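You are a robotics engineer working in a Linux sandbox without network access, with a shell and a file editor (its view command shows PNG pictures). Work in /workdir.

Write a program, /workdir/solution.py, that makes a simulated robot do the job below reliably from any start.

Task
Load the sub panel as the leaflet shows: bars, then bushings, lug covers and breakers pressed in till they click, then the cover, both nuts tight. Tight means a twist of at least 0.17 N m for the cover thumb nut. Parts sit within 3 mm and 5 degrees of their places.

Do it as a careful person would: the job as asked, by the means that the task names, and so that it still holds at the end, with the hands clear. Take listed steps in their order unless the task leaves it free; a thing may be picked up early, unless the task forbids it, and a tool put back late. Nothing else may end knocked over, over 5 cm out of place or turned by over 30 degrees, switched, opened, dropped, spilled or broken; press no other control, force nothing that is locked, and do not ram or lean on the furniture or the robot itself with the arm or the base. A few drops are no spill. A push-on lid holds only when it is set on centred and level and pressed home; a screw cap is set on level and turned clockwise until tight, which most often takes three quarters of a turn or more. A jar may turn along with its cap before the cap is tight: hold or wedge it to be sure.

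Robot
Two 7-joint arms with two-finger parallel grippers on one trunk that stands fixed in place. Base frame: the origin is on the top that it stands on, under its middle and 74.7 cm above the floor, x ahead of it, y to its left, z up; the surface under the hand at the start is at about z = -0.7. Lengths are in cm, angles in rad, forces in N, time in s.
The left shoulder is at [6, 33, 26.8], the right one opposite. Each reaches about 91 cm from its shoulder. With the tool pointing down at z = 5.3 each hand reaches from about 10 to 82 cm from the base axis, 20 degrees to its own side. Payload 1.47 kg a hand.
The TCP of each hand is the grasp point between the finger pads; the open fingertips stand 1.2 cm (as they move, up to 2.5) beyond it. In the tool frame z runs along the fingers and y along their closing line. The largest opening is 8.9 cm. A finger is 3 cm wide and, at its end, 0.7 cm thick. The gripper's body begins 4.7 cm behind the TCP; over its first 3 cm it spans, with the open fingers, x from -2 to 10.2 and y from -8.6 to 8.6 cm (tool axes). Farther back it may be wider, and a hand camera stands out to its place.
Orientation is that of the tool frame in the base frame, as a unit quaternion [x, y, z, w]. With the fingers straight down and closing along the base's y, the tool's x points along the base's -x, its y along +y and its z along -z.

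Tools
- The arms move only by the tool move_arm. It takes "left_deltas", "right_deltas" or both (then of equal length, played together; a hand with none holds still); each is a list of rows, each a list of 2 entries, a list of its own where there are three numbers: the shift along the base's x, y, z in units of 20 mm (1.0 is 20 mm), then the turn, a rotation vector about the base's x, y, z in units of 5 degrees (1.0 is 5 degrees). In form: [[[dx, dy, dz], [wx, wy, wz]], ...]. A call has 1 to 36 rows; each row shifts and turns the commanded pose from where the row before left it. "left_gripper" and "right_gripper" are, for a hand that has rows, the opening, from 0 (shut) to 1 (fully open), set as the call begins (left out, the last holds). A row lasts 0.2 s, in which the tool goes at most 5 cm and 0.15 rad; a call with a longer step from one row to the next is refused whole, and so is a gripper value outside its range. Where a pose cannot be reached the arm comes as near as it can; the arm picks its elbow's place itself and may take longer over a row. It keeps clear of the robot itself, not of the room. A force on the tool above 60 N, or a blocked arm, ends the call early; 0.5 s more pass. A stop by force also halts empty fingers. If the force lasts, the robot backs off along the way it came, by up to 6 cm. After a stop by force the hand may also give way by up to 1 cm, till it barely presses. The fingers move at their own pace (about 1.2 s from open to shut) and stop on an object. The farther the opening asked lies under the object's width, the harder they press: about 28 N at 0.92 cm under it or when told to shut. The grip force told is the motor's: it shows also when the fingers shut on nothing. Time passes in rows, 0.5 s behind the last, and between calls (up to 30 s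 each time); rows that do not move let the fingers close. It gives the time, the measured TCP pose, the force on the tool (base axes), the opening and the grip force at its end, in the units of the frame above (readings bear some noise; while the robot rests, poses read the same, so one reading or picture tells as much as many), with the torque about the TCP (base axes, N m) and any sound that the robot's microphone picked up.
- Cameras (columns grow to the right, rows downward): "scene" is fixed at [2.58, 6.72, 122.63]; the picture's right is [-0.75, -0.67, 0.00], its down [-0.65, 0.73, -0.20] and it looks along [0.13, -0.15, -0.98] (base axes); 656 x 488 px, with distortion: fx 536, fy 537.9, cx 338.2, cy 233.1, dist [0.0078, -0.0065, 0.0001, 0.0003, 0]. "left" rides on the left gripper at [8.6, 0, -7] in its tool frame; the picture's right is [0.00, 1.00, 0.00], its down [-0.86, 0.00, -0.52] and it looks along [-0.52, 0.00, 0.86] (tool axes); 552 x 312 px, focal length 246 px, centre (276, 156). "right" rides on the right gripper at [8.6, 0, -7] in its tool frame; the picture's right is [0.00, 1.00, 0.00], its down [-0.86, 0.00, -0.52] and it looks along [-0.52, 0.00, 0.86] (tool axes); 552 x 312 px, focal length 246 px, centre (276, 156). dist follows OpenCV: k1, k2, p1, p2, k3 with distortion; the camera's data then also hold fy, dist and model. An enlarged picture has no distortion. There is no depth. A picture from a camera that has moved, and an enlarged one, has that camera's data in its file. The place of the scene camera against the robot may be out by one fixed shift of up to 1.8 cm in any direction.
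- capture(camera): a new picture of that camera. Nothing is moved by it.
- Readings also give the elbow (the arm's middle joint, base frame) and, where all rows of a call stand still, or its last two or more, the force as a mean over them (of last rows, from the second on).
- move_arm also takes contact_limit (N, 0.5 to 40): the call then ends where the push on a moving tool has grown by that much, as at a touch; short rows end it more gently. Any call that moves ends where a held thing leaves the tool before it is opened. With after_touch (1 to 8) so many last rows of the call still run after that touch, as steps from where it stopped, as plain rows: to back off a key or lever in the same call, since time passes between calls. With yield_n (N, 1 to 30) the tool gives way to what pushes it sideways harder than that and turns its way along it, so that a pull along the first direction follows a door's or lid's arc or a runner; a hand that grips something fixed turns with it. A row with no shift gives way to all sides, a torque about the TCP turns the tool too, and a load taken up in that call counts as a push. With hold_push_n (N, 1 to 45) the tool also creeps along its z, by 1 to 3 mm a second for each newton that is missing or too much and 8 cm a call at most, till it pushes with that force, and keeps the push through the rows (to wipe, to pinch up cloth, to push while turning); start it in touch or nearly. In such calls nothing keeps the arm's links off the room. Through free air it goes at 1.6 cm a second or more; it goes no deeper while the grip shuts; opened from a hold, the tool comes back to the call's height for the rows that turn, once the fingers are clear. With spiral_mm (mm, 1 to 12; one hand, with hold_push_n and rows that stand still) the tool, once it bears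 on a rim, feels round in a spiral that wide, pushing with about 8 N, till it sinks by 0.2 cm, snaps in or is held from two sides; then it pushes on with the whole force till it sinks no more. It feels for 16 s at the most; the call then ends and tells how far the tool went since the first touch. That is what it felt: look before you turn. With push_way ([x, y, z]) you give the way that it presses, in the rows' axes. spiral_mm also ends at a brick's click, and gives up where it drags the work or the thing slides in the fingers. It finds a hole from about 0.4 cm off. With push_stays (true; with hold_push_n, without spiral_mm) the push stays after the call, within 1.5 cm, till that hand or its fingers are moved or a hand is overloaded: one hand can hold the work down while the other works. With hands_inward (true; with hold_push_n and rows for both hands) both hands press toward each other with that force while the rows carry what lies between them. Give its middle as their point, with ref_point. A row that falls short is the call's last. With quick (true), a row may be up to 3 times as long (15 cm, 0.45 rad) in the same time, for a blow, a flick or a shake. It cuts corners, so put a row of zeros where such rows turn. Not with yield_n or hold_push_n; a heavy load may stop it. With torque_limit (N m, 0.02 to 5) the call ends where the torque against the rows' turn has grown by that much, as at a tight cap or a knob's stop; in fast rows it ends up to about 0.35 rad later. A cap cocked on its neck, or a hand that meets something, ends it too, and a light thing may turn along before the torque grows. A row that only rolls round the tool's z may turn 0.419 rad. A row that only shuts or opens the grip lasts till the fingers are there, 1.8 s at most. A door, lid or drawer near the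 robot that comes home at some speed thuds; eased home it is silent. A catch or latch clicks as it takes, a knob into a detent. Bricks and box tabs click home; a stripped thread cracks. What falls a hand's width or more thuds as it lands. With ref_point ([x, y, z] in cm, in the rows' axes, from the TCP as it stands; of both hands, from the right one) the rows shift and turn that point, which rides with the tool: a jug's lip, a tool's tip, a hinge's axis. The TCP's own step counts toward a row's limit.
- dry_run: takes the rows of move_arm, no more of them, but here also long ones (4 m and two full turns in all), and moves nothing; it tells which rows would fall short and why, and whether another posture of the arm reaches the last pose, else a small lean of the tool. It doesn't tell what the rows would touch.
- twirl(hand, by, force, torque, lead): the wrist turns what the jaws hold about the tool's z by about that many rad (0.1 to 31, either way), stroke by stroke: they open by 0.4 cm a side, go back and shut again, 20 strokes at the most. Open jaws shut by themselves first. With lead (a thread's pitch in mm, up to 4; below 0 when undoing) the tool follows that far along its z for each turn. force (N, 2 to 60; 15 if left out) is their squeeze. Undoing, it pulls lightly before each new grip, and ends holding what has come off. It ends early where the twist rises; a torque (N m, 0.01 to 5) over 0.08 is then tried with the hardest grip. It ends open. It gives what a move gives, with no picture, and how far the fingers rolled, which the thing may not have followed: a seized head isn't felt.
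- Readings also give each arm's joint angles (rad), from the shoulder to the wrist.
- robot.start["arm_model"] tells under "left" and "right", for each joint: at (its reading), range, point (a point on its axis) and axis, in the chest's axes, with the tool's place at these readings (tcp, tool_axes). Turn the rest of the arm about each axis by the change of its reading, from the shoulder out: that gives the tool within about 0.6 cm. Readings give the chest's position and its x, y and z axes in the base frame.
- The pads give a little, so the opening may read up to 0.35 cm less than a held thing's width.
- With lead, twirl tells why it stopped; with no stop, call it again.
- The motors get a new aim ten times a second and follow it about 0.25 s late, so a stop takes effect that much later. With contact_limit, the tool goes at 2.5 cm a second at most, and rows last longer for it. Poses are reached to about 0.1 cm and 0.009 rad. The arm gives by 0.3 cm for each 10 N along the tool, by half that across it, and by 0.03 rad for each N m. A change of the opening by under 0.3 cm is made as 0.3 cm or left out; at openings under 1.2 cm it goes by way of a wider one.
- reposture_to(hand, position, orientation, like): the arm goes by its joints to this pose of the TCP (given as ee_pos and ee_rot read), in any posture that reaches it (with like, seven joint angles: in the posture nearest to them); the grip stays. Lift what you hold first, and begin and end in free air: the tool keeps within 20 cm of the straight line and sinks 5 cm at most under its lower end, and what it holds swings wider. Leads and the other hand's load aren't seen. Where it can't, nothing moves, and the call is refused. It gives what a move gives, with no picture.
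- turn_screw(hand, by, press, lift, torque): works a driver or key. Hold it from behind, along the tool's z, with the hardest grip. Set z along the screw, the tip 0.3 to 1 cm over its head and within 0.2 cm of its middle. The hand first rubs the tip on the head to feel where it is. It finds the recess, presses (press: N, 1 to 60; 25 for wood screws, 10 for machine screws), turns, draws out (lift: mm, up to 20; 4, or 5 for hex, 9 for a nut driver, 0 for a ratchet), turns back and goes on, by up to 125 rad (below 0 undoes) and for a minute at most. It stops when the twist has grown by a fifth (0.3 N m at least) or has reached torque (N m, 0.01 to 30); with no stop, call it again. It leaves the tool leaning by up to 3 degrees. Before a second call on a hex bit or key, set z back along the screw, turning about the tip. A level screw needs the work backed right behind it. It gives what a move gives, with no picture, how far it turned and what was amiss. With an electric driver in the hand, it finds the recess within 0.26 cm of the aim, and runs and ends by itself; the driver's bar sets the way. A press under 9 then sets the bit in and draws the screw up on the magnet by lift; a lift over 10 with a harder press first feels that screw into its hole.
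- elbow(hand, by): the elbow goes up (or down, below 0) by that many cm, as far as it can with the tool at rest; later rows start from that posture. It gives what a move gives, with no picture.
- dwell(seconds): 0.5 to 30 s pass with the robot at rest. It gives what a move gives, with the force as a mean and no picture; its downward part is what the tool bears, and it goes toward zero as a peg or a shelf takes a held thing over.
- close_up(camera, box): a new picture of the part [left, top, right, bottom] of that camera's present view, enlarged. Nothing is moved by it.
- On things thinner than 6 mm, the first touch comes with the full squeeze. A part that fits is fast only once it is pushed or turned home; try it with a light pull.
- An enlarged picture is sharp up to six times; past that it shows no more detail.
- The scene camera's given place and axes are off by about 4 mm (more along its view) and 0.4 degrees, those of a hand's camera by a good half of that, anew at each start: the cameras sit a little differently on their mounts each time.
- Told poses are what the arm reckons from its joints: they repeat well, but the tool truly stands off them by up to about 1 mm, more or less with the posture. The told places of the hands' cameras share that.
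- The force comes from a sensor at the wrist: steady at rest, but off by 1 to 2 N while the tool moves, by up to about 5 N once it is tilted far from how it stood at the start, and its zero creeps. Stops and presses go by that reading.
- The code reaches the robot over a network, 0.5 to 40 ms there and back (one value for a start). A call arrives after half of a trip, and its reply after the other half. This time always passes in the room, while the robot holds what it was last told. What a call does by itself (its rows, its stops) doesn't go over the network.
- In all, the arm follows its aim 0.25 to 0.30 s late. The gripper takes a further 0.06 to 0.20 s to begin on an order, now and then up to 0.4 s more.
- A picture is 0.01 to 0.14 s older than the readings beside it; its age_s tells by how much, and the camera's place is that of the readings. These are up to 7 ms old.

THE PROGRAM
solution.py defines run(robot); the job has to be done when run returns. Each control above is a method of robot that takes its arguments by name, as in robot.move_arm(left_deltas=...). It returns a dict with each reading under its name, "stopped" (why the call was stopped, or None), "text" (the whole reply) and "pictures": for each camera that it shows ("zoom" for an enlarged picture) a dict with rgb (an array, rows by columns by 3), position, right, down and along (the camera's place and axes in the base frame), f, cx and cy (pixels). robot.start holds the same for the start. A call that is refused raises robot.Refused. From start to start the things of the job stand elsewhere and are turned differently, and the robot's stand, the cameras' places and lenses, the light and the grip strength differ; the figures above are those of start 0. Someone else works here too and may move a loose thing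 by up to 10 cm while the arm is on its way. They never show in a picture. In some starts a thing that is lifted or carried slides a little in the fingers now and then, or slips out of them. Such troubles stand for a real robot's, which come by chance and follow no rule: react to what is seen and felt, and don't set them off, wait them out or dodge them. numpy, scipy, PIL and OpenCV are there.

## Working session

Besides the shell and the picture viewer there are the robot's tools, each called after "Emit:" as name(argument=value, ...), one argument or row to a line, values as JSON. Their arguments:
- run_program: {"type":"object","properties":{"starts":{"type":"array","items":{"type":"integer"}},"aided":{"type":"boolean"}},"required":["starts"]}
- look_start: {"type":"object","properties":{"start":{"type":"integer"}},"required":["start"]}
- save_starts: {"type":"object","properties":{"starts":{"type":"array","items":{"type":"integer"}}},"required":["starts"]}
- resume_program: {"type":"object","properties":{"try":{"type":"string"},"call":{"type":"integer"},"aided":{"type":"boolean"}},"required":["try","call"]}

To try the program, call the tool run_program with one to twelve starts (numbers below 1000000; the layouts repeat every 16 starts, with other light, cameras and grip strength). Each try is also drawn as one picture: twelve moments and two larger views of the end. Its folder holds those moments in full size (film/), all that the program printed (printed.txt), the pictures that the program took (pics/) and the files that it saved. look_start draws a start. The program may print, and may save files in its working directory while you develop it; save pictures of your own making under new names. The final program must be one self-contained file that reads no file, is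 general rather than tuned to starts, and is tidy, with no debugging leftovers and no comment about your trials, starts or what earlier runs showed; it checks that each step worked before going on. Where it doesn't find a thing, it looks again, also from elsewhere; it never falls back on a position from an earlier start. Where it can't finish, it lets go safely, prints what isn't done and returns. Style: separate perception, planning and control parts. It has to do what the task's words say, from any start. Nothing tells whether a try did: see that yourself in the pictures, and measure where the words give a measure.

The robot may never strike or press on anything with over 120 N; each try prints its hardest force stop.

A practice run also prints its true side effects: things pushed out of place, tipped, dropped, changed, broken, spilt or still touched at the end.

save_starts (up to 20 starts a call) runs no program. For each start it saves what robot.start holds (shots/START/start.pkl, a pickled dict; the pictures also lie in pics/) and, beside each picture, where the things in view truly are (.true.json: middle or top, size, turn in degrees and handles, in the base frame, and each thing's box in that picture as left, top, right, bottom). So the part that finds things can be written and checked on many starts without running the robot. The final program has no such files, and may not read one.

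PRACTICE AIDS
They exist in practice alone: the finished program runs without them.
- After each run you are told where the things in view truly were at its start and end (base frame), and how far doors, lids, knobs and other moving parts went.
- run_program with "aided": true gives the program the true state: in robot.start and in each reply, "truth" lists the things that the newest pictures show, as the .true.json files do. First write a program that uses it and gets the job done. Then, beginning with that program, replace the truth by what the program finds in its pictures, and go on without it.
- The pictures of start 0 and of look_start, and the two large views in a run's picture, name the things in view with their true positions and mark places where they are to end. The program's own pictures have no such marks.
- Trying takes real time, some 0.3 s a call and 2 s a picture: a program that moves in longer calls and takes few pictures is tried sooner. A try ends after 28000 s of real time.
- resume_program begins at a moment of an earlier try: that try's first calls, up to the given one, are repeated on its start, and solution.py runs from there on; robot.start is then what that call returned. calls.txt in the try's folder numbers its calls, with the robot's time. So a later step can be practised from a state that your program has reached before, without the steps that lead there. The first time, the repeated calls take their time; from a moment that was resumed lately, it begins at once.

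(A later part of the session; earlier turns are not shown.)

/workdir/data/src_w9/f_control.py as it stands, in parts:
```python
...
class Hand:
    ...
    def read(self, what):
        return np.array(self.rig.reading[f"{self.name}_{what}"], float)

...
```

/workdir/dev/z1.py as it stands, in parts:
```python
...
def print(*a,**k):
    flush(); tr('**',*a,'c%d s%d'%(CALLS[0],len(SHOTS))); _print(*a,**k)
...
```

Emit:
run_program(
  starts=[32,34,35,36,37,38,39,40],
  aided=true,
)

```text
start 32: the program ran to its end; ended at 753 s after 517 calls; force stops 0; side effects: none; picture: runs/047_start32/film.png
truly, at the start (base frame, cm): silver neutral bar middle [40.3, -51.8, 0.1], turned -90.0 degrees; copper ground bar middle [44.2, -18.8, 0.1], turned -120.0 degrees; gray panel cover middle [46.5, 40.3, 2.0], turned 97.0 degrees; black double breaker middle [17.4, -26.0, 1.8], turned -105.0 degrees; black single breaker middle [34.5, -36.9, 0.6], turned 126.0 degrees; gray double breaker middle [43.7, 1.6, 1.8], turned -25.0 degrees; white single breaker middle [32.6, -49.4, 0.6], turned 158.0 degrees; black single breaker middle [56.9, -32.6, 0.6], turned -87.0 degrees; black cable bushing middle [15.5, 16.5, 0.5], turned -164.0 degrees; yellow lug cover middle [26.6, 14.6, 0.4], turned -109.0 degrees; cover thumb nut middle [34.6, 14.2, 0.1], turned -70.0 degrees; black cable bushing middle [15.1, -5.7, 0.5], turned -180.0 degrees; yellow lug cover middle [39.8, 16.9, 0.4], turned 157.0 degrees; cover thumb nut middle [25.5, 20.1, 0.1], turned -80.0 degrees; leaflet middle [63.5, -1.4, 12.6], turned -90.0 degrees
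truly, at the end (base frame, cm): silver neutral bar middle [34.8, -2.9, 4.6], turned 90.0 degrees; copper ground bar middle [22.2, -2.9, 4.6], turned 90.0 degrees; gray panel cover middle [46.5, 40.3, 2.0], turned 97.0 degrees; black double breaker middle [17.4, -26.0, 1.8], turned -105.0 degrees; gray single breaker middle [11.5, -45.5, 0.6], turned 102.0 degrees; black single breaker middle [34.5, -36.9, 0.6], turned 126.0 degrees; gray double breaker middle [43.7, 1.6, 1.8], turned -25.0 degrees; white single breaker middle [32.6, -49.4, 0.6], turned 158.0 degrees; black single breaker middle [56.9, -32.6, 0.6], turned -87.0 degrees; black cable bushing middle [25.5, -15.5, 1.8], turned 72.0 degrees; yellow lug cover middle [26.6, 14.6, 0.4], turned -109.0 degrees; cover thumb nut middle [34.6, 14.2, 0.1], turned -70.0 degrees; black cable bushing middle [31.5, -15.5, 1.8], turned 82.0 degrees; yellow lug cover middle [46.1, 15.9, 0.4], turned -90.0 degrees; cover thumb nut middle [25.5, 20.1, 0.1], turned -80.0 degrees
Looking again: the part slipped out of the fingers.
Trying again: the part does not go into its seat.
Trying again: the part does not go into its seat.
Stopped, because no hand reaches the seat of the lug cover. Not fitted: lug cover, lug cover, 60 A breaker, 20 A breaker, 15 A breaker, 30 A breaker, GFI breaker, 15 A breaker, cover, thumb nut, thumb nut.

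start 34: the program ran to its end; ended at 893 s after 644 calls; force stops 0; side effects: none; picture: runs/047_start34/film.png
truly, at the start (base frame, cm): silver neutral bar middle [57.1, -22.1, 0.2], turned -88.0 degrees; copper ground bar middle [47.2, -0.1, 0.2], turned -93.0 degrees; gray panel cover middle [44.8, 56.3, 2.1], turned -17.0 degrees; black double breaker middle [32.3, -23.5, 1.9], turned -50.0 degrees; gray single breaker middle [29.6, -8.7, 0.7], turned -44.0 degrees; black single breaker middle [19.5, -30.7, 0.7], turned -153.0 degrees; gray double breaker middle [44.2, 23.3, 1.9], turned -5.0 degrees; white single breaker middle [12.5, -9.1, 0.7], turned -81.0 degrees; black single breaker middle [49.3, -19.5, 0.7], turned 97.0 degrees; black cable bushing middle [41.8, 6.1, 0.6], turned -128.0 degrees; yellow lug cover middle [12.5, 24.4, 0.5], turned 66.0 degrees; cover thumb nut middle [18.3, 26.7, 0.2], turned 108.0 degrees; black cable bushing middle [6.5, 21.9, 0.6], turned -42.0 degrees; yellow lug cover middle [45.1, 34.1, 0.5], turned 21.0 degrees; cover thumb nut middle [24.9, 33.2, 0.2], turned 67.0 degrees; leaflet middle [64.8, 19.4, 12.7], turned -87.0 degrees
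truly, at the end (base frame, cm): silver neutral bar middle [35.5, 15.5, 4.7], turned -86.0 degrees; copper ground bar middle [22.9, 14.6, 4.7], turned -86.0 degrees; gray panel cover middle [44.8, 56.3, 2.1], turned -17.0 degrees; black double breaker middle [32.3, -23.5, 1.9], turned -50.0 degrees; gray single breaker middle [29.6, -8.7, 0.7], turned -44.0 degrees; black single breaker middle [19.5, -30.7, 0.7], turned -153.0 degrees; gray double breaker middle [44.2, 23.3, 1.9], turned -5.0 degrees; white single breaker middle [12.5, -9.1, 0.7], turned -81.0 degrees; black single breaker middle [49.3, -19.5, 0.7], turned 97.0 degrees; black cable bushing middle [33.0, 2.7, 1.9], turned -2.0 degrees; yellow lug cover middle [12.5, 24.4, 0.5], turned 66.0 degrees; cover thumb nut middle [18.3, 26.7, 0.2], turned 108.0 degrees; black cable bushing middle [12.0, 14.1, 0.6], turned -106.0 degrees; yellow lug cover middle [45.1, 34.1, 0.5], turned 21.0 degrees; cover thumb nut middle [24.9, 33.2, 0.2], turned 67.0 degrees
Looking again: the part slipped out of the fingers.
Stopped, because the bushing could not be seated. Not fitted: bushing, lug cover, lug cover, 60 A breaker, 20 A breaker, 15 A breaker, 30 A breaker, GFI breaker, 15 A breaker, cover, thumb nut, thumb nut.

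start 35: the program ran to its end; ended at 2073 s after 1699 calls; force stops 0; side effects: none; picture: runs/047_start35/film.png
truly, at the start (base frame, cm): silver neutral bar middle [57.2, -1.6, -0.2], turned 45.0 degrees; copper ground bar middle [42.1, 5.7, -0.2], turned -74.0 degrees; gray panel cover middle [33.4, 72.7, 1.5], turned 166.0 degrees; black double breaker middle [29.7, 3.5, 1.5], turned -84.0 degrees; gray single breaker middle [25.7, -19.0, 0.3], turned -107.0 degrees; black single breaker middle [13.0, -10.5, 0.3], turned -80.0 degrees; gray double breaker middle [41.8, 21.2, 1.5], turned -76.0 degrees; white single breaker middle [16.7, 4.8, 0.3], turned 119.0 degrees; black single breaker middle [34.3, -7.2, 0.3], turned -79.0 degrees; yellow lug cover middle [13.3, 20.9, 0.1], turned 72.0 degrees; cover thumb nut middle [51.1, 31.0, -0.2], turned 40.0 degrees; black cable bushing middle [39.4, 47.0, 0.2], turned -124.0 degrees; yellow lug cover middle [50.4, 36.7, 0.1], turned 158.0 degrees; cover thumb nut middle [51.7, 21.9, -0.2], turned 165.0 degrees; leaflet middle [65.2, 26.7, 12.3], turned -92.0 degrees; panel cover rest middle [33.8, 64.5, -0.3], turned 98.0 degrees
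truly, at the end (base frame, cm): silver neutral bar middle [35.1, 25.2, 4.3], turned -93.0 degrees; copper ground bar middle [22.6, 25.7, 4.3], turned 88.0 degrees; gray panel cover middle [33.4, 72.7, 1.5], turned 166.0 degrees; black double breaker middle [29.2, 33.0, 6.8], turned -92.0 degrees; gray single breaker middle [29.0, 29.2, 6.8], turned -93.0 degrees; black single breaker middle [35.7, 15.0, 8.3], turned 177.0 degrees; gray double breaker middle [28.8, 22.9, 6.8], turned -93.0 degrees; white single breaker middle [28.6, 19.0, 6.8], turned -92.0 degrees; black single breaker middle [28.9, 26.7, 6.8], turned -93.0 degrees; black cable bushing middle [25.3, 12.9, 1.5], turned 98.0 degrees; yellow lug cover middle [26.9, 38.3, 4.0], turned -2.0 degrees; cover thumb nut middle [51.1, 31.0, -0.2], turned 40.0 degrees; black cable bushing middle [31.3, 12.7, 1.5], turned -31.0 degrees; yellow lug cover middle [32.0, 38.1, 4.0], turned 178.0 degrees; cover thumb nut middle [51.7, 21.9, -0.2], turned 165.0 degrees
Looking again: the bushing could not be lifted.
Trying again: the 15 A breaker does not click in.
Looking again: the part slipped out of the fingers.
Looking again: the part slipped out of the fingers.
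Looking again: the part slipped out of the fingers.
Stopped, because the 15 A breaker was not found. Not fitted: 15 A breaker, cover, thumb nut, thumb nut.

start 36: the program ran to its end; ended at 1821 s after 1205 calls; force stops 0; side effects: none; picture: runs/047_start36/film.png
truly, at the start (base frame, cm): silver neutral bar middle [33.1, -47.7, 0.2], turned 152.0 degrees; copper ground bar middle [53.5, -38.9, 0.2], turned -28.0 degrees; gray panel cover middle [31.2, 44.5, 2.1], turned 99.0 degrees; black double breaker middle [15.0, 6.6, 1.9], turned -15.0 degrees; gray single breaker middle [12.5, -4.8, 0.7], turned 9.0 degrees; black single breaker middle [47.8, -12.5, 0.7], turned 44.0 degrees; gray double breaker middle [57.8, -27.8, 1.9], turned -46.0 degrees; white single breaker middle [28.8, -29.9, 0.7], turned -28.0 degrees; black single breaker middle [41.1, -27.1, 0.7], turned -128.0 degrees; black cable bushing middle [43.6, 16.6, 0.6], turned -4.0 degrees; yellow lug cover middle [48.2, 2.8, 0.5], turned -122.0 degrees; cover thumb nut middle [47.2, 34.2, 0.2], turned -25.0 degrees; black cable bushing middle [54.2, 5.1, 0.6], turned -23.0 degrees; yellow lug cover middle [49.3, 24.2, 0.5], turned -166.0 degrees; leaflet middle [68.2, -0.2, 12.7], turned -90.0 degrees; panel cover rest middle [32.1, 39.9, 0.1], turned -85.0 degrees
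truly, at the end (base frame, cm): copper ground bar middle [25.3, -0.1, 4.7], turned 91.0 degrees; gray panel cover middle [31.6, 0.0, 9.6], turned -89.0 degrees; black double breaker middle [31.5, 7.6, 7.2], turned -89.0 degrees; gray single breaker middle [31.6, 3.8, 7.2], turned -89.0 degrees; black single breaker middle [31.6, 1.3, 7.2], turned -89.0 degrees; gray double breaker middle [31.6, -2.6, 7.2], turned -89.0 degrees; white single breaker middle [31.7, -6.4, 7.2], turned -90.0 degrees; black single breaker middle [31.7, -8.9, 7.2], turned -89.0 degrees; black cable bushing middle [28.8, -12.7, 1.9], turned 30.0 degrees; yellow lug cover middle [28.8, 12.8, 4.4], turned -179.0 degrees; cover thumb nut middle [38.5, 13.7, 9.4], turned -176.0 degrees; black cable bushing middle [34.8, -12.6, 1.9], turned 21.0 degrees; yellow lug cover middle [34.0, 12.8, 4.4], turned 1.0 degrees; cover thumb nut middle [24.7, -13.7, 9.4], turned -142.0 degrees
Looking again: the neutral bar could not be lifted.
The panel is loaded and both nuts are tight.

start 37: the program ran to its end; ended at 2299 s after 1561 calls; force stops 0; side effects: none; picture: runs/047_start37/film.png
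truly, at the start (base frame, cm): silver neutral bar middle [36.3, -20.5, -0.1], turned 9.0 degrees; copper ground bar middle [55.8, -14.8, -0.1], turned 165.0 degrees; gray panel cover middle [48.1, 57.6, 1.8], turned 11.0 degrees; black double breaker middle [34.4, -8.5, 1.6], turned -26.0 degrees; black single breaker middle [18.8, -6.2, 0.4], turned 21.0 degrees; gray double breaker middle [23.3, -17.9, 1.6], turned -142.0 degrees; white single breaker middle [51.7, -26.1, 0.4], turned 105.0 degrees; black single breaker middle [20.2, -34.0, 0.4], turned -162.0 degrees; black cable bushing middle [43.4, 17.3, 0.3], turned -51.0 degrees; yellow lug cover middle [10.5, 15.0, 0.2], turned 12.0 degrees; cover thumb nut middle [15.5, 29.2, -0.1], turned -15.0 degrees; black cable bushing middle [38.4, 31.4, 0.3], turned -89.0 degrees; yellow lug cover middle [50.3, 29.5, 0.2], turned 146.0 degrees; cover thumb nut middle [42.5, 25.0, -0.1], turned -24.0 degrees; leaflet middle [66.4, 16.5, 12.4], turned -90.0 degrees
truly, at the end (base frame, cm): silver neutral bar middle [37.1, 13.6, 4.4], turned 87.0 degrees; copper ground bar middle [24.5, 14.2, 4.4], turned 87.0 degrees; gray panel cover middle [30.8, 13.9, 9.3], turned 88.0 degrees; black double breaker middle [31.2, 21.5, 6.9], turned -92.0 degrees; gray single breaker middle [31.0, 17.7, 6.9], turned -93.0 degrees; black single breaker middle [30.9, 15.2, 6.9], turned -94.0 degrees; gray double breaker middle [30.7, 11.4, 6.9], turned -93.0 degrees; white single breaker middle [30.5, 7.6, 6.9], turned -93.0 degrees; black single breaker middle [30.4, 5.0, 6.9], turned -92.0 degrees; black cable bushing middle [33.2, 1.2, 1.6], turned 48.0 degrees; cover thumb nut middle [15.5, 29.2, -0.1], turned -15.0 degrees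; black cable bushing middle [27.2, 1.5, 1.6], turned -90.0 degrees; yellow lug cover middle [28.9, 26.8, 4.1], turned 87.0 degrees; cover thumb nut middle [38.6, 27.1, 9.1], turned -107.0 degrees
Looking again: the part slipped out of the fingers.
Looking again: the part slipped out of the fingers.
Looking again: the part slipped out of the fingers.
Looking again: the part slipped out of the fingers.
Trying again: the 15 A breaker lies otherwise than was thought.
Looking again: the fingers did not get to the thumb nut.
Looking again: the fingers did not get to the thumb nut.
Looking again: the part slipped out of the fingers.
Stopped, because no hand can get hold of the thumb nut. Not fitted: thumb nut.

start 38: the program ran to its end; ended at 1884 s after 1245 calls; force stops 0; side effects: none; picture: runs/047_start38/film.png
truly, at the start (base frame, cm): silver neutral bar middle [45.2, -60.0, 0.4], turned 129.0 degrees; copper ground bar middle [42.9, -45.6, 0.4], turned -57.0 degrees; gray panel cover middle [44.5, 22.3, 2.3], turned 175.0 degrees; black double breaker middle [24.5, -37.1, 2.1], turned -66.0 degrees; gray single breaker middle [12.9, -14.3, 0.8], turned -31.0 degrees; black single breaker middle [43.8, -28.9, 0.8], turned -56.0 degrees; gray double breaker middle [30.9, -47.3, 2.1], turned 111.0 degrees; white single breaker middle [23.0, -61.5, 0.8], turned -69.0 degrees; black single breaker middle [11.4, -44.7, 0.8], turned 110.0 degrees; yellow lug cover middle [42.2, 7.4, 0.6], turned 168.0 degrees; cover thumb nut middle [43.9, -9.0, 0.3], turned -20.0 degrees; black cable bushing middle [22.6, 9.2, 0.7], turned 74.0 degrees; yellow lug cover middle [29.0, 5.7, 0.6], turned -92.0 degrees; cover thumb nut middle [44.5,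 -0.8, 0.3], turned 119.0 degrees
truly, at the end (base frame, cm): silver neutral bar middle [36.3, -15.2, 4.9], turned -93.0 degrees; copper ground bar middle [23.8, -14.5, 4.9], turned -93.0 degrees; gray panel cover middle [30.0, -14.9, 9.8], turned 87.0 degrees; black double breaker middle [30.4, -7.3, 7.4], turned -93.0 degrees; gray single breaker middle [30.2, -11.1, 7.4], turned -94.0 degrees; black single breaker middle [30.1, -13.6, 7.4], turned -93.0 degrees; gray double breaker middle [29.8, -17.4, 7.4], turned -93.0 degrees; white single breaker middle [29.6, -21.2, 7.4], turned -94.0 degrees; black single breaker middle [29.5, -23.8, 7.4], turned -93.0 degrees; yellow lug cover middle [33.3, -2.3, 4.5], turned -2.0 degrees; cover thumb nut middle [37.9, -1.7, 9.5], turned -135.0 degrees; black cable bushing middle [32.3, -27.6, 2.0], turned -132.0 degrees; yellow lug cover middle [28.1, -2.0, 4.5], turned 86.0 degrees; cover thumb nut middle [22.1, -28.0, 9.5], turned -68.0 degrees
Looking again: the 30 A breaker is not where it was.
The panel is loaded and both nuts are tight.

start 39: the program ran to its end; ended at 1872 s after 1262 calls; force stops 0; side effects: none; picture: runs/047_start39/film.png
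truly, at the start (base frame, cm): silver neutral bar middle [31.4, -47.3, 0.3], turned 118.0 degrees; copper ground bar middle [60.3, -33.3, 0.3], turned -95.0 degrees; gray panel cover middle [39.0, 40.6, 2.2], turned -136.0 degrees; black double breaker middle [19.9, -18.6, 2.0], turned 23.0 degrees; gray single breaker middle [49.3, -19.0, 0.8], turned -123.0 degrees; black single breaker middle [40.1, -41.1, 0.8], turned -166.0 degrees; gray double breaker middle [14.8, -6.9, 2.0], turned -72.0 degrees; white single breaker middle [51.8, -38.2, 0.8], turned 71.0 degrees; black single breaker middle [37.0, -22.2, 0.8], turned -11.0 degrees; black cable bushing middle [36.1, 20.2, 0.7], turned -66.0 degrees; cover thumb nut middle [51.2, 15.6, 0.3], turned 113.0 degrees; black cable bushing middle [11.3, 24.0, 0.7], turned 64.0 degrees; yellow lug cover middle [46.6, -7.2, 0.6], turned 151.0 degrees; cover thumb nut middle [41.3, 13.1, 0.3], turned -13.0 degrees; leaflet middle [66.8, 2.1, 12.8], turned -81.0 degrees; panel cover rest middle [41.7, 37.7, 0.2], turned -63.0 degrees
truly, at the end (base frame, cm): copper ground bar middle [25.2, -2.2, 4.8], turned -84.0 degrees; gray panel cover middle [31.5, -1.6, 9.7], turned -84.0 degrees; black double breaker middle [30.7, 6.1, 7.4], turned -83.0 degrees; gray single breaker middle [31.1, 2.3, 7.4], turned -83.0 degrees; black single breaker middle [32.5, -10.3, 7.4], turned -84.0 degrees; gray double breaker middle [31.8, -4.0, 7.4], turned -84.0 degrees; white single breaker middle [32.2, -7.8, 7.4], turned -84.0 degrees; black single breaker middle [31.4, -0.2, 7.4], turned -84.0 degrees; black cable bushing middle [35.9, -13.7, 2.0], turned -85.0 degrees; cover thumb nut middle [37.2, 12.8, 9.5], turned -42.0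 degrees; yellow lug cover middle [32.8, 11.5, 4.5], turned 96.0 degrees; cover thumb nut middle [26.0, -15.8, 9.5], turned -23.0 degrees
Looking again: the thumb nut is not where it was.
The panel is loaded and both nuts are tight.

start 40: the program ran to its end; ended at 579 s after 445 calls; force stops 0; side effects: none; picture: runs/047_start40/film.png
truly, at the start (base frame, cm): silver neutral bar middle [56.9, -59.2, 0.1], turned 120.0 degrees; copper ground bar middle [44.1, -62.8, 0.1], turned 78.0 degrees; gray panel cover middle [19.6, 13.4, 1.9], turned 177.0 degrees; black double breaker middle [37.9, -46.8, 1.8], turned 17.0 degrees; gray single breaker middle [23.7, -61.2, 0.5], turned 31.0 degrees; black single breaker middle [42.3, -34.9, 2.6], turned 166.0 degrees; gray double breaker middle [10.9, -71.6, 1.8], turned -145.0 degrees; white single breaker middle [21.8, -49.8, 0.5], turned -51.0 degrees; black single breaker middle [34.4, -60.3, 0.5], turned -67.0 degrees; black cable bushing middle [17.2, -4.5, 0.5], turned -115.0 degrees; yellow lug cover middle [38.8, -18.1, 0.4], turned 6.0 degrees; cover thumb nut middle [44.5, -14.6, 0.1], turned -121.0 degrees; black cable bushing middle [12.5, -22.3, 0.5], turned 90.0 degrees; yellow lug cover middle [36.8, -5.2, 0.4], turned 49.0 degrees; cover thumb nut middle [41.3, -8.9, 0.1], turned 75.0 degrees; leaflet middle [61.4, -24.2, 12.6], turned -97.0 degrees
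truly, at the end (base frame, cm): silver neutral bar middle [32.8, -24.6, 4.6], turned -93.0 degrees; copper ground bar middle [51.9, -60.0, -0.1], turned 0.0 degrees; gray panel cover middle [19.6, 13.4, 1.9], turned 177.0 degrees; black double breaker middle [37.9, -46.8, 1.8], turned 17.0 degrees; gray single breaker middle [23.7, -61.2, 0.5], turned 31.0 degrees; black single breaker middle [42.3, -34.9, 2.6], turned 166.0 degrees; gray double breaker middle [10.9, -71.6, 1.8], turned -145.0 degrees; white single breaker middle [21.8, -49.8, 0.5], turned -51.0 degrees; black single breaker middle [34.4, -60.3, 0.5], turned -67.0 degrees; black cable bushing middle [17.2, -4.5, 0.5], turned -115.0 degrees; yellow lug cover middle [38.8, -18.1, 0.4], turned 6.0 degrees; cover thumb nut middle [44.5, -14.6, 0.1], turned -121.0 degrees; black cable bushing middle [12.5, -22.3, 0.5], turned 90.0 degrees; yellow lug cover middle [36.8, -5.2, 0.4], turned 49.0 degrees; cover thumb nut middle [41.3, -8.9, 0.1], turned 75.0 degrees
Looking again: the part slipped out of the fingers.
Trying again: the ground bar lies otherwise than was thought.
Trying again: the ground bar lies otherwise than was thought.
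Stopped, because the ground bar could not be seated. Not fitted: ground bar, bushing, bushing, lug cover, lug cover, 60 A breaker, 20 A breaker, 15 A breaker, 30 A breaker, GFI breaker, 15 A breaker, cover, thumb nut, thumb nut.
```

```bash
cd /workdir && echo ==32 && cut -c1-330 runs/047_start32/trace.txt | tail -32 && echo ==40 && cut -c1-260 runs/047_start40/trace.txt | tail -52
```

```text
==32
  shows True [-0.02 -0.08 0.00] 0.95 s85 [('[-0.0 -0.0 0.0]', 0)]
bushing left SEAT from [15.0 -5.6 0.4] up1.0 w2.9 tilt0 cost8 c181 t364
  seen [-0.03 0.01 -0.06] [-0 0 0] s86  [-0.01 -0.01 0.02]0.66 [-0.02 -0.01 0.05]0.65 [0.01 -0.08 -0.00]0.67
  inhand [0.01 -0.01 0.01] [0.0 0.0 0.0] 0.66 s90 panel [0.05 0.03 0.12] 0.75
    [0.00,-0.05>0.19] 0.18/2 0.17/4 0.17/4 0.18/3 | 0.17/6 0.18/10 0.06/14(5)! 0.06/3 0.06/2 0.06/2 0.06/0
  shows True [-0.02 -0.01 -0.00] 0.66 s92 [('[0.0 -0.0 0.1]', 0)]
bushing right SEAT from [15.5 16.5 0.4] up1.0 w2.9 tilt10 cost12 c228 t440
  seen [0.15 -0.02 -0.07] [-0 0 0] s93  [0.05 0.01 -0.10]0.64 [-0.06 -0.03 0.14]0.58 [0.12 0.11 0.00]0.73
  inhand [0.02 -0.00 0.02] [-0.0 -0.0 0.0] 0.79 s97 panel [0.02 0.06 0.07] 0.55
    [0.02,-0.03>0.75] 0.65/0 0.58/3 0.58/3 0.42/-0 0.31/-0 0.18/-0 0.04/0 0.03/3 0.02/6 0.03/3 0.03/3 | 0.01/8 -0.10/12! -0.10/2 -0.10/-1 -0.10/0
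  shows True [-0.02 -0.01 -0.00] 0.62 s99 [('[-0.0 -0.0 0.1]', 0)]
lug cover left SEAT from [39.8 16.9 0.4] up1.0 w2.1 tilt10 cost7 c282 t518
  seen [0.01 0.19 0.20] [-0 0 0] s100  [-0.02 -0.09 -0.19]0.87 [-0.02 -0.05 -0.10]0.83 [-0.00 -0.01 -0.00]0.80
** Looking again: the part slipped out of the fingers. c306 s104
  search [44.5 9.4 25.9]
  review [44 9] c327 t569 gone [] new ['lug cover[49.5 23.8 0.4]up1.0'] missing [] strays 8
lug cover left to [46 16]up1 from [49.5 23.8 0.4] up1.0 w2.1 tilt0 cost23 c327 t577
  seen [-0.04 0.05 0.11] [0 0 1] s120  [0.02 -0.10 -0.25]0.83 [-0.01 0.01 0.03]0.84 [-0.06 -0.02 -0.00]0.69
lug cover left SEAT from [46.0 16.0 0.4] up1.0 w2.1 tilt10 cost12 c349 t621
  seen [0.01 0.13 0.12] [-0 0 0] s124  [-0.01 -0.00 -0.05]0.88 [-0.00 -0.04 -0.09]0.82 [0.00 -0.01 0.00]0.50
  inhand [0.00 -0.00 0.00] [0.0 0.0 -0.0] 0.80 s128 panel [-0.00 0.00 0.08] 0.73
    [0.03,-0.00>1.46] 1.46/4 1.46/3 spiral[-0.26,-0.08>1.38] 1.38/5 1.39/4 1.42/3 1.41/0 [-0.13,-0.00>1.41] 1.41/2 1.41/3 spiral[-0.37,-0.03>1.35] 1.35/5 1.33/4 1.32/2 1.34/0 [0.13,-0.00>1.34] 1.34/3 1.34/3 spiral[-0.14,-0.02>1.28] 1.28/4 1.28/4 1.31/2 1.31/2 1.31/0
** Trying again: the part does not go into its seat. c414 s130
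lug cover left SEAT from [46.0 16.0 0.4] up1.0 w2.1 tilt10 cost17 c414 t834
  seen [0.07 -0.00 0.08] [-0 0 -0] s130  [-0.01 -0.00 -0.02]0.87 [-0.00 -0.04 -0.06]0.82 [0.03 0.03 -0.00]0.57
  inhand [-0.13 -0.03 0.19] [-0.0 -0.0 0.0] 0.82 s134 panel [0.02 -0.01 0.09] 0.77
    [0.05,0.01>1.35] 1.35/3 1.35/3 spiral[-0.22,-0.01>1.25] 1.25/5 1.25/4 1.28/3 1.28/0 [-0.13,-0.03>1.28] 1.27/3 1.27/3 spiral[-0.38,-0.04>1.22] 1.22/5 1.22/4 1.20/2 [0.15,-0.00>1.23] 1.22/3 1.22/2 spiral[-0.11,-0.02>1.15] 1.15/4 1.15/5 1.15/3 1.15/0
** Trying again: the part does not go into its seat. c477 s136
  search [26.5 14.6 0.4]
  review [27 15] c501 t1060 gone [] new [] missing [] strays 6
** Stopped, because no hand reaches the seat of the lug cover. Not fitted: lug cover, lug cover, 60 A breaker, 20 A breaker, 15 A breaker, 30 A breaker, GFI breaker, 15 A breaker, cover, thumb nut, thumb nut. c501 s152
end c517 t1083 sim753
==40
  review [32 0] c116 t192 gone [] new  missing [] strays 4
neutral bar right SEAT from [56.9 -59.1 0.2] up1.0 w1.1 tilt0 cost13 c116 t193
  seen [0.03 -0.11 0.05] [-0 -0 -0] s68  [0.00 0.00 -0.03]0.92 [-0.01 -0.00 -0.03]0.94 [0.04 -0.00 0.00]0.89
  inhand [0.04 0.01 0.12] [-1.3 -0.0 -0.1] 0.91 s72 panel [0.07 0.03 0.00] 0.62
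    [0.03,-0.02>-0.03] |
  shows True [-0.09 0.00 0.00] 0.90 s74 [('[-0.0 -0.1 -0.1]', 0)]
ground bar right SEAT from [44.1 -62.8 0.1] up1.0 w1.1 tilt0 cost15 c144 t259
  seen [0.01 -0.02 -0.04] [0 -0 -0] s75  [-0.01 0.01 -0.04]0.93 [-0.01 0.00 0.01]0.94 [0.07 -0.01 -0.00]0.89
** Looking again: the part slipped out of the fingers. c160 s79
  search [60.9 -54.2 34.6]
  review [61 -54] c181 t304 gone [] new ['ground bar[65.4 -56.2 0.1]up0.0'] missing [] strays 3
ground bar right to [52 -61]up-0 from [65.4 -56.2 0.1] up0.0 w1.6 tilt0 cost7 c181 t307
  seen [0.33 0.21 -0.05] [-0 0 -0] s91  [0.00 -0.05 -0.14]0.55 [0.02 -0.03 -0.00]0.46 [0.36 0.17 0.00]0.48
ground bar right to [52 -61]up-0 from [52.0 -60.0 -0.1] up-0.0 w1.6 tilt0 cost5 c202 t354
  seen [0.34 0.11 -0.05] [-0 -0 0] s95  [0.02 -0.03 0.06]0.64 [-0.01 -0.03 -0.19]0.58 [0.06 0.04 -0.00]0.52
ground bar right to [52 -61]up-0 from [52.0 -60.0 -0.1] up-0.0 w1.6 tilt0 cost5 c225 t395
  seen [0.06 0.04 -0.02] [-0 -0 -0] s99  [-0.02 -0.01 -0.24]0.64 [-0.01 -0.01 -0.02]0.62 [0.11 0.03 -0.00]0.47
ground bar right to [52 -61]up-0 from [52.0 -60.0 -0.1] up-0.0 w1.6 tilt0 cost5 c248 t434
  seen [1.83 0.07 -0.03] [-0 -0 -0] s103 
** Trying again: the ground bar lies otherwise than was thought. c253 s104
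ground bar right to [52 -61]up-0 from [53.8 -59.9 -0.1] up-0.0 w1.6 tilt0 cost5 c253 t442
  seen [1.62 -0.01 -0.03] [-0 -0 0] s104 
** Trying again: the ground bar lies otherwise than was thought. c258 s105
ground bar right to [52 -61]up-0 from [55.5 -59.9 -0.2] up-0.0 w1.6 tilt0 cost6 c258 t451
  seen [0.66 0.00 -0.06] [-0 -0 -0] s105  [-0.01 -0.01 0.01]0.95 [0.00 -0.01 0.02]0.84 [0.01 0.05 0.00]0.92
ground bar right to [52 -61]up-0 from [52.0 -60.0 -0.1] up-0.0 w1.6 tilt0 cost5 c279 t486
  seen [-0.02 0.12 -0.07] [0 -0 -0] s109  [0.00 -0.00 -0.05]0.96 [0.00 -0.01 0.03]0.91 [0.03 0.12 0.00]0.91
ground bar right to [52 -61]up-0 from [52.0 -60.0 -0.1] up-0.0 w1.6 tilt0 cost5 c302 t522
  seen [-0.06 0.10 -0.06] [0 0 0] s113  [0.00 -0.02 -0.00]0.93 [0.00 -0.01 0.00]0.91 [0.02 0.05 0.00]0.88
ground bar right to [52 -61]up-0 from [52.0 -60.0 -0.1] up-0.0 w1.6 tilt0 cost5 c323 t556
  seen [-0.05 0.07 -0.12] [-0 -0 0] s117  [-0.10 -0.03 -0.09]0.91 [0.08 -0.01 0.07]0.89 [0.05 0.10 0.00]0.84
ground bar right to [52 -61]up-0 from [52.0 -60.0 -0.1] up-0.0 w1.6 tilt0 cost5 c346 t592
  seen [-0.04 0.09 -0.10] [-0 -0 0] s121  [0.04 -0.03 0.02]0.91 [0.01 -0.02 0.02]0.79 [-0.02 0.10 0.00]0.91
ground bar right to [52 -61]up-0 from [52.0 -60.0 -0.1] up-0.0 w1.6 tilt0 cost5 c369 t629
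  seen [0.10 0.05 -0.03] [0 0 0] s125  [-0.00 -0.01 -0.04]0.94 [0.01 -0.01 0.01]0.90 [0.03 0.05 0.00]0.88
ground bar right to [52 -61]up-0 from [52.0 -60.0 -0.1] up-0.0 w1.6 tilt0 cost5 c389 t665
  seen [-0.04 0.07 -0.07] [0 -0 0] s129  [-0.13 -0.01 -0.15]0.92 [0.00 -0.01 0.00]0.86 [0.10 0.05 -0.00]0.83
ground bar right to [52 -61]up-0 from [52.0 -60.0 -0.1] up-0.0 w1.6 tilt0 cost5 c411 t700
  seen [-0.07 0.07 -0.10] [-0 -0 0] s133  [0.01 -0.01 0.01]0.93 [0.02 -0.01 0.02]0.85 [0.03 0.05 0.00]0.91
** Stopped, because the ground bar could not be seated. Not fitted: ground bar, bushing, bushing, lug cover, lug cover, 60 A breaker, 20 A breaker, 15 A breaker, 30 A breaker, GFI breaker, 15 A breaker, cover, thumb nut, thumb nut. c431 s137
end c445 t753 sim579
```

```bash
cd /workdir && echo ==34 && cut -c1-200 runs/047_start34/trace.txt | grep -v '^  seen' | tail -22 && echo ==35 && cut -c1-400 runs/047_start35/trace.txt | grep -n -B6 -A3 'could not be lifted'; cut -c1-400 runs/047_start35/trace.txt | grep -B5 -A22 'does not click'
```

```text
==34
  inhand [0.02 0.01 0.02] [-0.0 -0.0 -0.0] 0.67 s90 panel [-0.01 0.09 0.15] 0.74
    [-0.05,0.03>0.61] 0.50/0 0.39/-0 0.27/-1 0.13/2 0.12/3 0.12/5 0.12/3 0.12/3 | 0.12/7 0.11/13 0.10/17(5) 0.05/22(6) -0.05/25(7) -0.10/27(6) -0.15/32(8) -0.21/34(8) -0.28/38(9) -0.30/42(9) -0.27/8(1
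  shows True [0.01 -0.04 0.00] 0.75 s92 [('[0.0 0.0 0.2]', 0)]
bushing right to [12 14]up1 from [6.5 21.9 0.6] up1.0 w2.9 tilt30 cost20 c268 t476
** Looking again: the part slipped out of the fingers. c288 s97
  search [6.4 21.6 11.7]
  review [6 22] c333 t563 gone [] new ['bushing[9.8 19.4 0.6]up-1.0'] missing [] strays 5
bushing right to [12 14]up-1 from [9.8 19.4 0.6] up-1.0 w2.9 tilt0 cost13 c333 t569
bushing right to [12 14]up-1 from [12.0 14.0 0.6] up-1.0 w2.9 tilt0 cost11 c364 t632
bushing right to [12 14]up-1 from [12.0 14.0 0.6] up-1.0 w2.9 tilt0 cost11 c385 t675
bushing right to [12 14]up-1 from [12.0 14.0 0.6] up-1.0 w2.9 tilt0 cost11 c407 t716
bushing right to [12 14]up-1 from [12.0 14.0 0.6] up-1.0 w2.9 tilt0 cost11 c429 t760
bushing right to [12 14]up-1 from [12.0 14.0 0.6] up-1.0 w2.9 tilt0 cost11 c452 t805
bushing right to [12 14]up-1 from [12.0 14.0 0.6] up-1.0 w2.9 tilt0 cost11 c475 t845
bushing right to [12 14]up-1 from [12.0 14.0 0.6] up-1.0 w2.9 tilt0 cost11 c495 t884
bushing right to [12 14]up-1 from [12.0 14.0 0.6] up-1.0 w2.9 tilt0 cost11 c518 t924
bushing right to [12 14]up-1 from [12.0 14.0 0.6] up-1.0 w2.9 tilt0 cost11 c538 t961
bushing right to [12 14]up-1 from [12.0 14.0 0.6] up-1.0 w2.9 tilt0 cost11 c560 t1001
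bushing right to [12 14]up-1 from [12.0 14.0 0.6] up-1.0 w2.9 tilt0 cost11 c582 t1041
bushing right to [12 14]up-1 from [12.0 14.0 0.6] up-1.0 w2.9 tilt0 cost11 c602 t1079
** Stopped, because the bushing could not be seated. Not fitted: bushing, lug cover, lug cover, 60 A breaker, 20 A breaker, 15 A breaker, 30 A breaker, GFI breaker, 15 A breaker, cover, thumb nut, thu
end c644 t1139 sim893
==35
8-  seen [0.09 -0.02 0.06] [-0 -0 -0] s75  [-0.00 -0.00 0.01]0.90 [-0.01 -0.01 0.01]0.91 [-0.02 -0.00 0.00]0.92
9-  inhand [-0.00 -0.01 0.00] [-0.0 -0.0 -0.0] 0.85 s79 panel [0.03 0.03 -0.00] 0.54
10-    [-0.04,0.03>-0.03] |
11-  shows True [0.05 0.02 -0.00] 0.94 s81 [('[0.0 -0.0 -0.1]', 0)]
12-bushing left SEAT from [39.4 46.9 0.2] up1.0 w2.9 tilt0 cost8 c180 t336
13-  seen [0.02 0.12 -0.16] [0 0 -0] s82  [0.01 -0.01 -0.04]0.41 [0.01 -0.01 -0.02]0.29 [-0.12 -0.04 -0.00]0.11
14:** Looking again: the bushing could not be lifted. c204 s86
15-  search [39.3 46.9 12.2]
16-  review [39 47] c225 t382 gone [] new ['bushing[41.1 39.0 0.1]up1.0'] missing [] strays 3
17-bushing left SEAT from [41.1 39.0 0.1] up1.0 w2.9 tilt0 cost14 c225 t382
  seen [0.02 0.14 0.00] [-0 -0 0] s156  [-0.00 -0.03 0.05]0.87 [-0.06 -0.07 0.08]0.76 [0.04 0.11 0.00]0.77
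15 A breaker right SEAT from [40.0 -2.0 2.3] up1.0 w4.4 tilt0 cost8 c607 t1061
  seen [-0.14 -0.05 -0.24] [0 -0 1] s160  [0.07 -0.02 0.07]0.61 [-0.01 -0.00 0.00]0.62 [-0.04 0.03 0.00]0.67
  inhand [-0.00 0.03 -0.00] [-0.2 -0.0 0.1] 0.72 s164 panel [0.01 0.03 0.08] 0.69
    [-0.03,-0.01>1.35] 1.30/2 1.26/0 1.09/1 0.97/0 0.89/1 0.69/0 0.67/2 0.66/2 spiral[-0.95,0.16>0.02] -0.00/2(7) | 0.01/6 -0.00/11 -0.01/14 -0.02/17(4) -0.04/21(6) -0.06/23(6) -0.07/26(5) -0.07/30(7) -0.07/32(6) -0.08/37(7) -0.08/37(6) -0.10/42(6) -0.10/44(6) -0.10/47(7) 0.01/1 -0.08/5 -0.08/8 -0.08/13(5) -0.08/15 -0.08/20(8) -0.09/8 -0.09/5(4) -0.05/3(4) -0.00/2 0.01/2
** Trying again: the 15 A breaker does not click in. c687 s166
15 A breaker left SEAT from [40.0 -2.0 2.3] up1.0 w4.4 tilt0 cost12 c687 t1211
  seen [-0.15 0.01 -0.29] [0 -0 0] s166  [0.00 0.01 0.07]0.85 [0.00 -0.00 0.01]0.79 [0.07 -0.02 -0.00]0.89
  inhand [-0.02 0.03 -0.01] [-0.3 -0.0 -0.0] 0.88 s170 panel [0.02 0.03 0.08] 0.76
    [-0.08,-0.04>0.03] 0.03/2 0.02/4 0.02/4 0.02/4 | 0.02/7 -0.00/14(4) -0.01/18(6) -0.13/20! -0.11/9 -0.09/-2(7) -0.09/-2(6) -0.11/8(4) -0.09/0
  shows True [0.04 -0.02 0.00] 0.76 s172 [('[0.0 0.0 0.0]', 0)]
30 A breaker left to [46 3]up0 from [41.7 21.2 1.6] up-0.0 w5.6 tilt0 cost19 c735 t1311
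  seen [0.07 -0.03 -0.17] [-0 -0 0] s173  [-0.01 -0.00 0.06]0.77 [0.01 0.01 -0.05]0.82 [-0.07 -0.08 0.00]0.86
30 A breaker left to [44 0]up1 from [44.0 0.0 1.6] up0.0 w7.6 tilt45 cost12 c758 t1362
  seen [0.06 -0.02 -0.10] [0 -0 -1] s177  [0.00 -0.04 0.03]0.76 [0.00 0.06 0.00]0.75 [0.01 -0.07 0.00]0.76
30 A breaker right SEAT from [44.0 0.0 2.3] up1.0 w4.4 tilt0 cost5 c781 t1400
  seen [-0.07 -0.01 -0.15] [0 -0 -0] s181  [0.01 0.00 0.01]0.74 [0.00 0.00 0.01]0.71 [-0.00 -0.05 0.00]0.67
  inhand [-0.00 -0.02 -0.01] [0.3 -0.0 0.6] 0.72 s185 panel [0.00 0.03 0.08] 0.76
    [-0.05,0.07>0.75] 0.71/1 0.71/2 spiral[-0.21,-0.13>0.09] 0.09/5(6) 0.09/5(6) | 0.08/8 0.06/12 0.06/16 0.05/19(4) -0.04/21! -0.04/9(5) -0.04/5(7) -0.04/5(5) -0.04/3(5) -0.04/3
  shows True [0.00 0.01 0.02] 0.84 s187 [('[0.0 0.0 0.0]', 0)]
GFI breaker right to [31 -4]up0 from [16.6 4.8 0.2] up0.0 w7.6 tilt15 cost19 c833 t1522
  seen [0.08 -0.04 0.02] [0 -0 -0] s188  [-0.01 -0.03 -0.00]0.86 [0.01 0.03 0.05]0.78 [0.01 -0.04 -0.00]0.74
GFI breaker right to [28 -2]up1 from [28.0 -2.0 0.3] up0.0 w7.6 tilt45 cost14 c856 t1571
  seen [-0.03 0.11 -0.03] [0 -0 -0] s192  [-0.02 0.02 0.05]0.83 [0.01 -0.01 -0.03]0.81 [-0.01 0.01 0.00]0.91
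GFI breaker right SEAT from [28.0 -2.0 2.3] up1.0 w4.4 tilt0 cost7 c882 t1613
  seen [-0.01 -0.03 -0.13] [0 -0 0] s196  [-0.02 0.00 -0.02]0.79 [0.01 -0.00 0.02]0.75 [-0.02 -0.00 -0.00]0.63
  inhand [0.00 0.05 0.00] [-0.5 -0.0 0.4] 0.81 s200 panel [-0.00 0.02 0.07] 0.70
    [-0.03,0.03>0.09] 0.08/3 0.08/4 0.08/4 0.08/4 | 0.08/5 0.07/11 0.07/14(4) 0.06/18(7) 0.05/21(6) -0.05/24(7)! -0.05/8(7) -0.05/6(5) -0.05/3(5) -0.05/1(6) -0.05/1
```

```bash
cd /workdir && cut -c1-200 runs/047_start37/trace.txt | grep -B2 -A2 '^\*\*' | grep -v '^--'; for s in 32 34 35 37 40; do echo $s; grep -B14 'RAISED' runs/047_start$s/log.txt >/dev/null; python3 - <<E
import re
t=open('runs/047_start$s/log.txt').read()
for b in re.split(r'\n(?=\d+ [a-z_]+ \{)',t):
    if 'RAISED the part' in b: print('  ',b.split('\n')[0][:70])
E
done
```

```text
lug cover left SEAT from [50.2 29.4 0.2] up1.0 w2.1 tilt10 cost10 c308 t529
  seen [0.12 0.07 0.23] [0 0 0] s100  [-0.01 -0.00 -0.09]0.84 [-0.08 -0.10 -0.19]0.90 [0.02 0.03 -0.00]0.77
** Looking again: the part slipped out of the fingers. c327 s104
  search [40.3 25.9 19.7]
  review [40 26] c354 t576 gone [] new ['lug cover[44.7 20.7 0.2]up1.0'] missing [] strays 7
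lug cover right SEAT from [44.7 20.7 0.2] up1.0 w2.1 tilt0 cost11 c436 t728
  seen [-0.06 -0.06 0.25] [-0 -0 -0] s127  [0.14 0.05 -0.35]0.66 [0.00 0.00 -0.00]0.66 [0.00 0.00 0.00]0.00
** Looking again: the part slipped out of the fingers. c456 s131
  search [26.6 31.3 30.2]
  review [27 31] c487 t794 gone [] new ['lug cover[33.4 34.0 0.3]up1.0'] missing [] strays 9
20 A breaker left to [34 -9]up0 from [6.3 -10.7 0.2] up-0.0 w5.6 tilt15 cost20 c640 t1080
  seen [-0.01 0.17 0.06] [-0 0 0] s165  [0.02 -0.00 -0.00]0.91 [-0.00 -0.01 0.03]0.91 [0.05 -0.01 -0.00]0.87
** Looking again: the part slipped out of the fingers. c668 s169
  search [6.7 -8.8 10.6]
  review [7 -9] c690 t1141 gone [] new ['20 A breaker[6.6 -11.5 0.3]up-0.0'] missing [] strays 10
20 A breaker right SEAT from [38.0 -14.0 2.4] up1.0 w4.4 tilt0 cost7 c742 t1273
  seen [0.03 -0.30 -0.13] [-0 -0 0] s193  [0.02 0.02 0.03]0.82 [0.05 -0.02 -0.09]0.83 [-0.02 -0.01 0.00]0.85
** Looking again: the part slipped out of the fingers. c756 s197
  search [38.3 -14.7 14.9]
  review [38 -15] c781 t1308 gone [] new ['20 A breaker[38.0 -19.6 0.5]up-0.0'] missing [] strays 11
15 A breaker left SEAT from [30.0 -14.0 2.4] up1.0 w4.4 tilt0 cost7 c1151 t1971
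  seen [1.53 -0.06 -0.30] [-0 -0 -1] s269 
** Trying again: the 15 A breaker lies otherwise than was thought. c1158 s270
15 A breaker left SEAT from [31.5 -14.1 2.1] up1.0 w4.4 tilt0 cost7 c1158 t1980
  seen [0.03 -0.02 0.01] [-0 -0 0] s270  [-0.03 0.01 0.07]0.93 [-0.00 0.00 0.01]0.89 [0.03 -0.07 0.00]0.93
thumb nut right to [12 18]up1 from [15.6 29.1 0.2] up1.0 w2.6 tilt23 cost28 c1198 t2055
  seen [0.03 0.11 -0.06] [-0 0 -0] s277 
** Looking again: the fingers did not get to the thumb nut. c1213 s278
  search [16.5 29.4 11.4]
  review [16 29] c1241 t2114 gone [] new ['thumb nut[15.5 29.1 -0.2]up1.0'] missing [] strays 12
thumb nut right to [12 18]up1 from [15.5 29.1 -0.2] up1.0 w2.6 tilt23 cost42 c1241 t2126
  seen [-0.03 0.03 0.16] [-0 0 0] s290 
** Looking again: the fingers did not get to the thumb nut. c1259 s291
  search [16.2 29.4 11.1]
  review [16 29] c1284 t2180 gone [] new ['thumb nut[15.5 29.1 -0.2]up1.0'] missing [] strays 12
thumb nut left SEAT from [32.0 -14.0 -0.1] up1.0 w2.6 tilt0 cost7 c1335 t2305
  seen [0.04 -0.02 0.10] [-0 0 -0] s316  [-0.00 -0.03 -0.10]0.90 [-0.01 -0.01 -0.03]0.91 [-0.04 0.01 0.00]0.93
** Looking again: the part slipped out of the fingers. c1353 s320
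  search [36.9 -6.8 20.2]
  review [37 -7] c1384 t2355 gone [] new ['thumb nut[35.8 -9.0 0.0]up1.0'] missing [] strays 13
  search [15.5 29.1 -0.2]
  review [15 29] c1544 t2660 gone [] new [] missing [] strays 12
** Stopped, because no hand can get hold of the thumb nut. Not fitted: thumb nut. c1544 s355
end c1561 t2701 sim2300
32
   306 reposture_to {'hand': 'left', 'position': [44.122374861300756, 4.6
34
   288 move_arm {}
35
   972 reposture_to {'hand': 'left', 'position': [28.41702305185976, -2.4
   1105 move_arm {}
   1148 reposture_to {'hand': 'right', 'position': [36.287756796108624, 1
37
   327 reposture_to {'hand': 'left', 'position': [37.702815913055844, 25.
   456 reposture_to {'hand': 'right', 'position': [26.349646441034878, 31
   668 move_arm {}
   756 move_arm {}
   1352 reposture_to {'hand': 'left', 'position': [41.61900876114557, 7.3
40
   160 reposture_to {'hand': 'right', 'position': [61.18410157985924, -53
```

```bash
cd /workdir && cut -c1-300 runs/047_start35/trace.txt | tail -26; for s in 36 38 39; do echo == $s; grep -c . runs/047_start$s/trace.txt; cut -c1-420 runs/047_start$s/trace.txt | tail -17 | grep -v '^  seen'; done
```

```text
  search [35.9 63.1 -0.2]
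  review [36 63] c1272 t2071 gone [] new [] missing ['15 A breaker'] strays 6
  review [32 0] c1338 t2131 gone [] new [] missing ['15 A breaker'] strays 5
  search [35.9 63.0 -0.2]
  review [36 63] c1369 t2157 gone [] new [] missing ['15 A breaker'] strays 5
  search [1.1 46.4 -0.2]
  review [1 46] c1392 t2175 gone [] new [] missing ['15 A breaker'] strays 4
  search [-1.5 74.9 -0.2]
  review [-1 75] c1420 t2195 gone [] new [] missing ['15 A breaker'] strays 2
  search [14.0 78.1 -0.2]
  review [14 78] c1448 t2214 gone [] new [] missing ['15 A breaker'] strays 3
  search [63.5 -6.5 -0.2]
  review [64 -6] c1470 t2236 gone [] new [] missing ['15 A breaker'] strays 2
  review [32 0] c1539 t2289 gone [] new [] missing ['15 A breaker'] strays 5
  search [35.9 63.1 -0.2]
  review [36 63] c1570 t2312 gone [] new [] missing ['15 A breaker'] strays 5
  search [-0.2 45.2 -0.2]
  review [-0 45] c1592 t2328 gone [] new [] missing ['15 A breaker'] strays 4
  search [15.2 79.9 -0.2]
  review [15 80] c1620 t2349 gone [] new [] missing ['15 A breaker'] strays 3
  search [-2.1 79.1 -0.2]
  review [-2 79] c1648 t2367 gone [] new [] missing ['15 A breaker'] strays 3
  search [-2.2 -6.0 -0.2]
  review [-2 -6] c1679 t2462 gone [] new [] missing ['15 A breaker'] strays 4
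** Stopped, because the 15 A breaker was not found. Not fitted: 15 A breaker, cover, thumb nut, thumb nut. c1679 s575
end c1699 t2484 sim2073
== 36
102
  inhand [0.01 0.01 0.01] [-0.0 -0.0 0.1] 0.86 s214 panel [0.00 0.00 0.00] 0.00
    [0.00,-0.07>-0.06] |
  shows True [0.01 -0.06 -0.03] 0.96 s216 [('[0.0 0.1 -0.0]', 0)]
thumb nut left SEAT from [47.2 34.2 0.2] up1.0 w2.6 tilt0 cost5 c897 t1546
  inhand [0.03 0.01 0.03] [-0.0 0.0 0.0] 0.93 s221 panel [0.03 -0.03 0.02] 0.99
    [-0.05,0.01>0.06] 0.06/3 0.06/5 0.06/5 0.06/1 | 0.06/3 0.06/0 twirl:0.017/the twist at the wrist rose  twirl:0.017/the twist at the wrist rose  screwed True strokes 25 z0.67
  shows True [0.04 0.04 0.01] 0.95 s223 [('[-0.0 0.1 0.1]', 0)]
thumb nut left to [50 24]up1 from [41.3 3.3 0.2] up1.0 w2.6 tilt8 cost18 c1033 t1825
thumb nut left SEAT from [50.0 24.0 0.2] up1.0 w2.6 tilt0 cost6 c1057 t1865
  inhand [0.00 0.01 0.00] [-0.0 -0.0 0.0] 0.96 s232 panel [0.03 -0.01 0.08] 0.68
    [-0.03,0.03>0.15] 0.15/3 0.15/3 0.15/4 0.15/4 | 0.15/2 0.15/1 twirl:0.14/the twist at the wrist rose  twirl:0.0/the twist at the wrist rose  screwed True strokes 24 z0.46
  shows True [-0.00 0.00 0.01] 0.85 s234 [('[0.0 0.1 0.1]', 0)]
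** The panel is loaded and both nuts are tight. c1189 s235
end c1205 t2170 sim1821
== 38
101
  inhand [0.00 -0.06 -0.06] [0.6 -0.0 0.0] 0.78 s213 panel [0.00 0.00 0.00] 0.00
  inhand [0.01 0.01 -0.00] [-0.1 0.0 0.1] 0.78 s215 panel [0.00 0.00 0.00] 0.00
    [0.00,-0.00>-0.12] |
  shows True [0.03 -0.05 -0.05] 0.86 s217 [('[0.0 -0.0 0.0]', 0)]
thumb nut right SEAT from [43.9 -9.0 0.3] up1.0 w2.6 tilt0 cost5 c942 t1671
  inhand [-0.01 -0.02 -0.01] [0.0 -0.0 -0.0] 0.90 s222 panel [0.10 -0.05 -0.10] 0.56
    [0.00,-0.04>0.72] 0.72/3 0.70/3 spiral[-0.02,0.07>-0.05] | -0.04/1(10) -0.04/2(6) -0.04/0(6) -0.04/0 -0.04/1 twirl:0.017/the twist at the wrist rose  twirl:0.017/the twist at the wrist rose  screwed True strokes 25 z0.58
  shows True [-0.01 0.05 0.00] 0.91 s224 [('[-0.1 0.1 -0.1]', 0)]
thumb nut left SEAT from [44.4 -0.9 0.5] up1.0 w2.6 tilt0 cost9 c1086 t1987
  inhand [0.02 -0.01 0.02] [0.0 0.0 -0.0] 0.90 s229 panel [0.07 -0.05 0.12] 0.58
    [0.01,0.03>0.16] 0.16/3 0.16/3 0.16/4 0.16/4 | 0.16/0 0.16/1 twirl:0.314/the twist at the wrist rose  twirl:0.14/the twist at the wrist rose  screwed True strokes 24 z0.61
  shows True [-0.04 -0.02 0.01] 0.88 s231 [('[-0.1 0.0 0.1]', 0)]
** The panel is loaded and both nuts are tight. c1227 s232
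end c1245 t2283 sim1884
== 39
103
  inhand [-0.02 0.00 -0.02] [-0.0 -0.0 -0.0] 0.97 s205 panel [0.16 0.03 -0.12] 0.54
    [0.05,0.02>0.76] 0.76/3 0.76/3 spiral[-0.09,-0.06>-0.01] | twirl:0.017/the twist at the wrist rose  twirl:0.017/the twist at the wrist rose  screwed True strokes 24 z0.50
  shows True [-0.03 -0.10 0.01] 0.88 s207 [('[0.0 -0.1 -0.1]', 0)]
thumb nut left to [46 24]up1 from [41.3 12.9 0.3] up1.0 w2.6 tilt0 cost16 c1059 t1928
** Looking again: the thumb nut is not where it was. c1065 s209
  search [42.3 13.1 11.6]
  review [42 13] c1090 t1956 gone [] new ['thumb nut[41.3 13.0 0.3]up1.0'] missing [] strays 4
thumb nut left to [46 24]up1 from [41.3 13.0 0.3] up1.0 w2.6 tilt8 cost23 c1090 t1962
thumb nut left SEAT from [46.0 24.0 0.3] up1.0 w2.6 tilt0 cost10 c1113 t1998
  inhand [0.01 0.02 0.01] [-0.0 0.0 -0.0] 0.93 s233 panel [0.08 0.06 -0.18] 0.67
    [-0.02,-0.03>0.66] 0.54/0 0.43/0 0.31/0 0.23/0 0.10/0 -0.05/-0 | twirl:0.157/the twist at the wrist rose  twirl:0.017/the twist at the wrist rose  screwed True strokes 24 z0.49
  shows True [-0.05 0.11 0.00] 0.74 s235 [('[0.1 0.1 -0.1]', 0)]
** The panel is loaded and both nuts are tight. c1246 s236
end c1262 t2302 sim1872
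```

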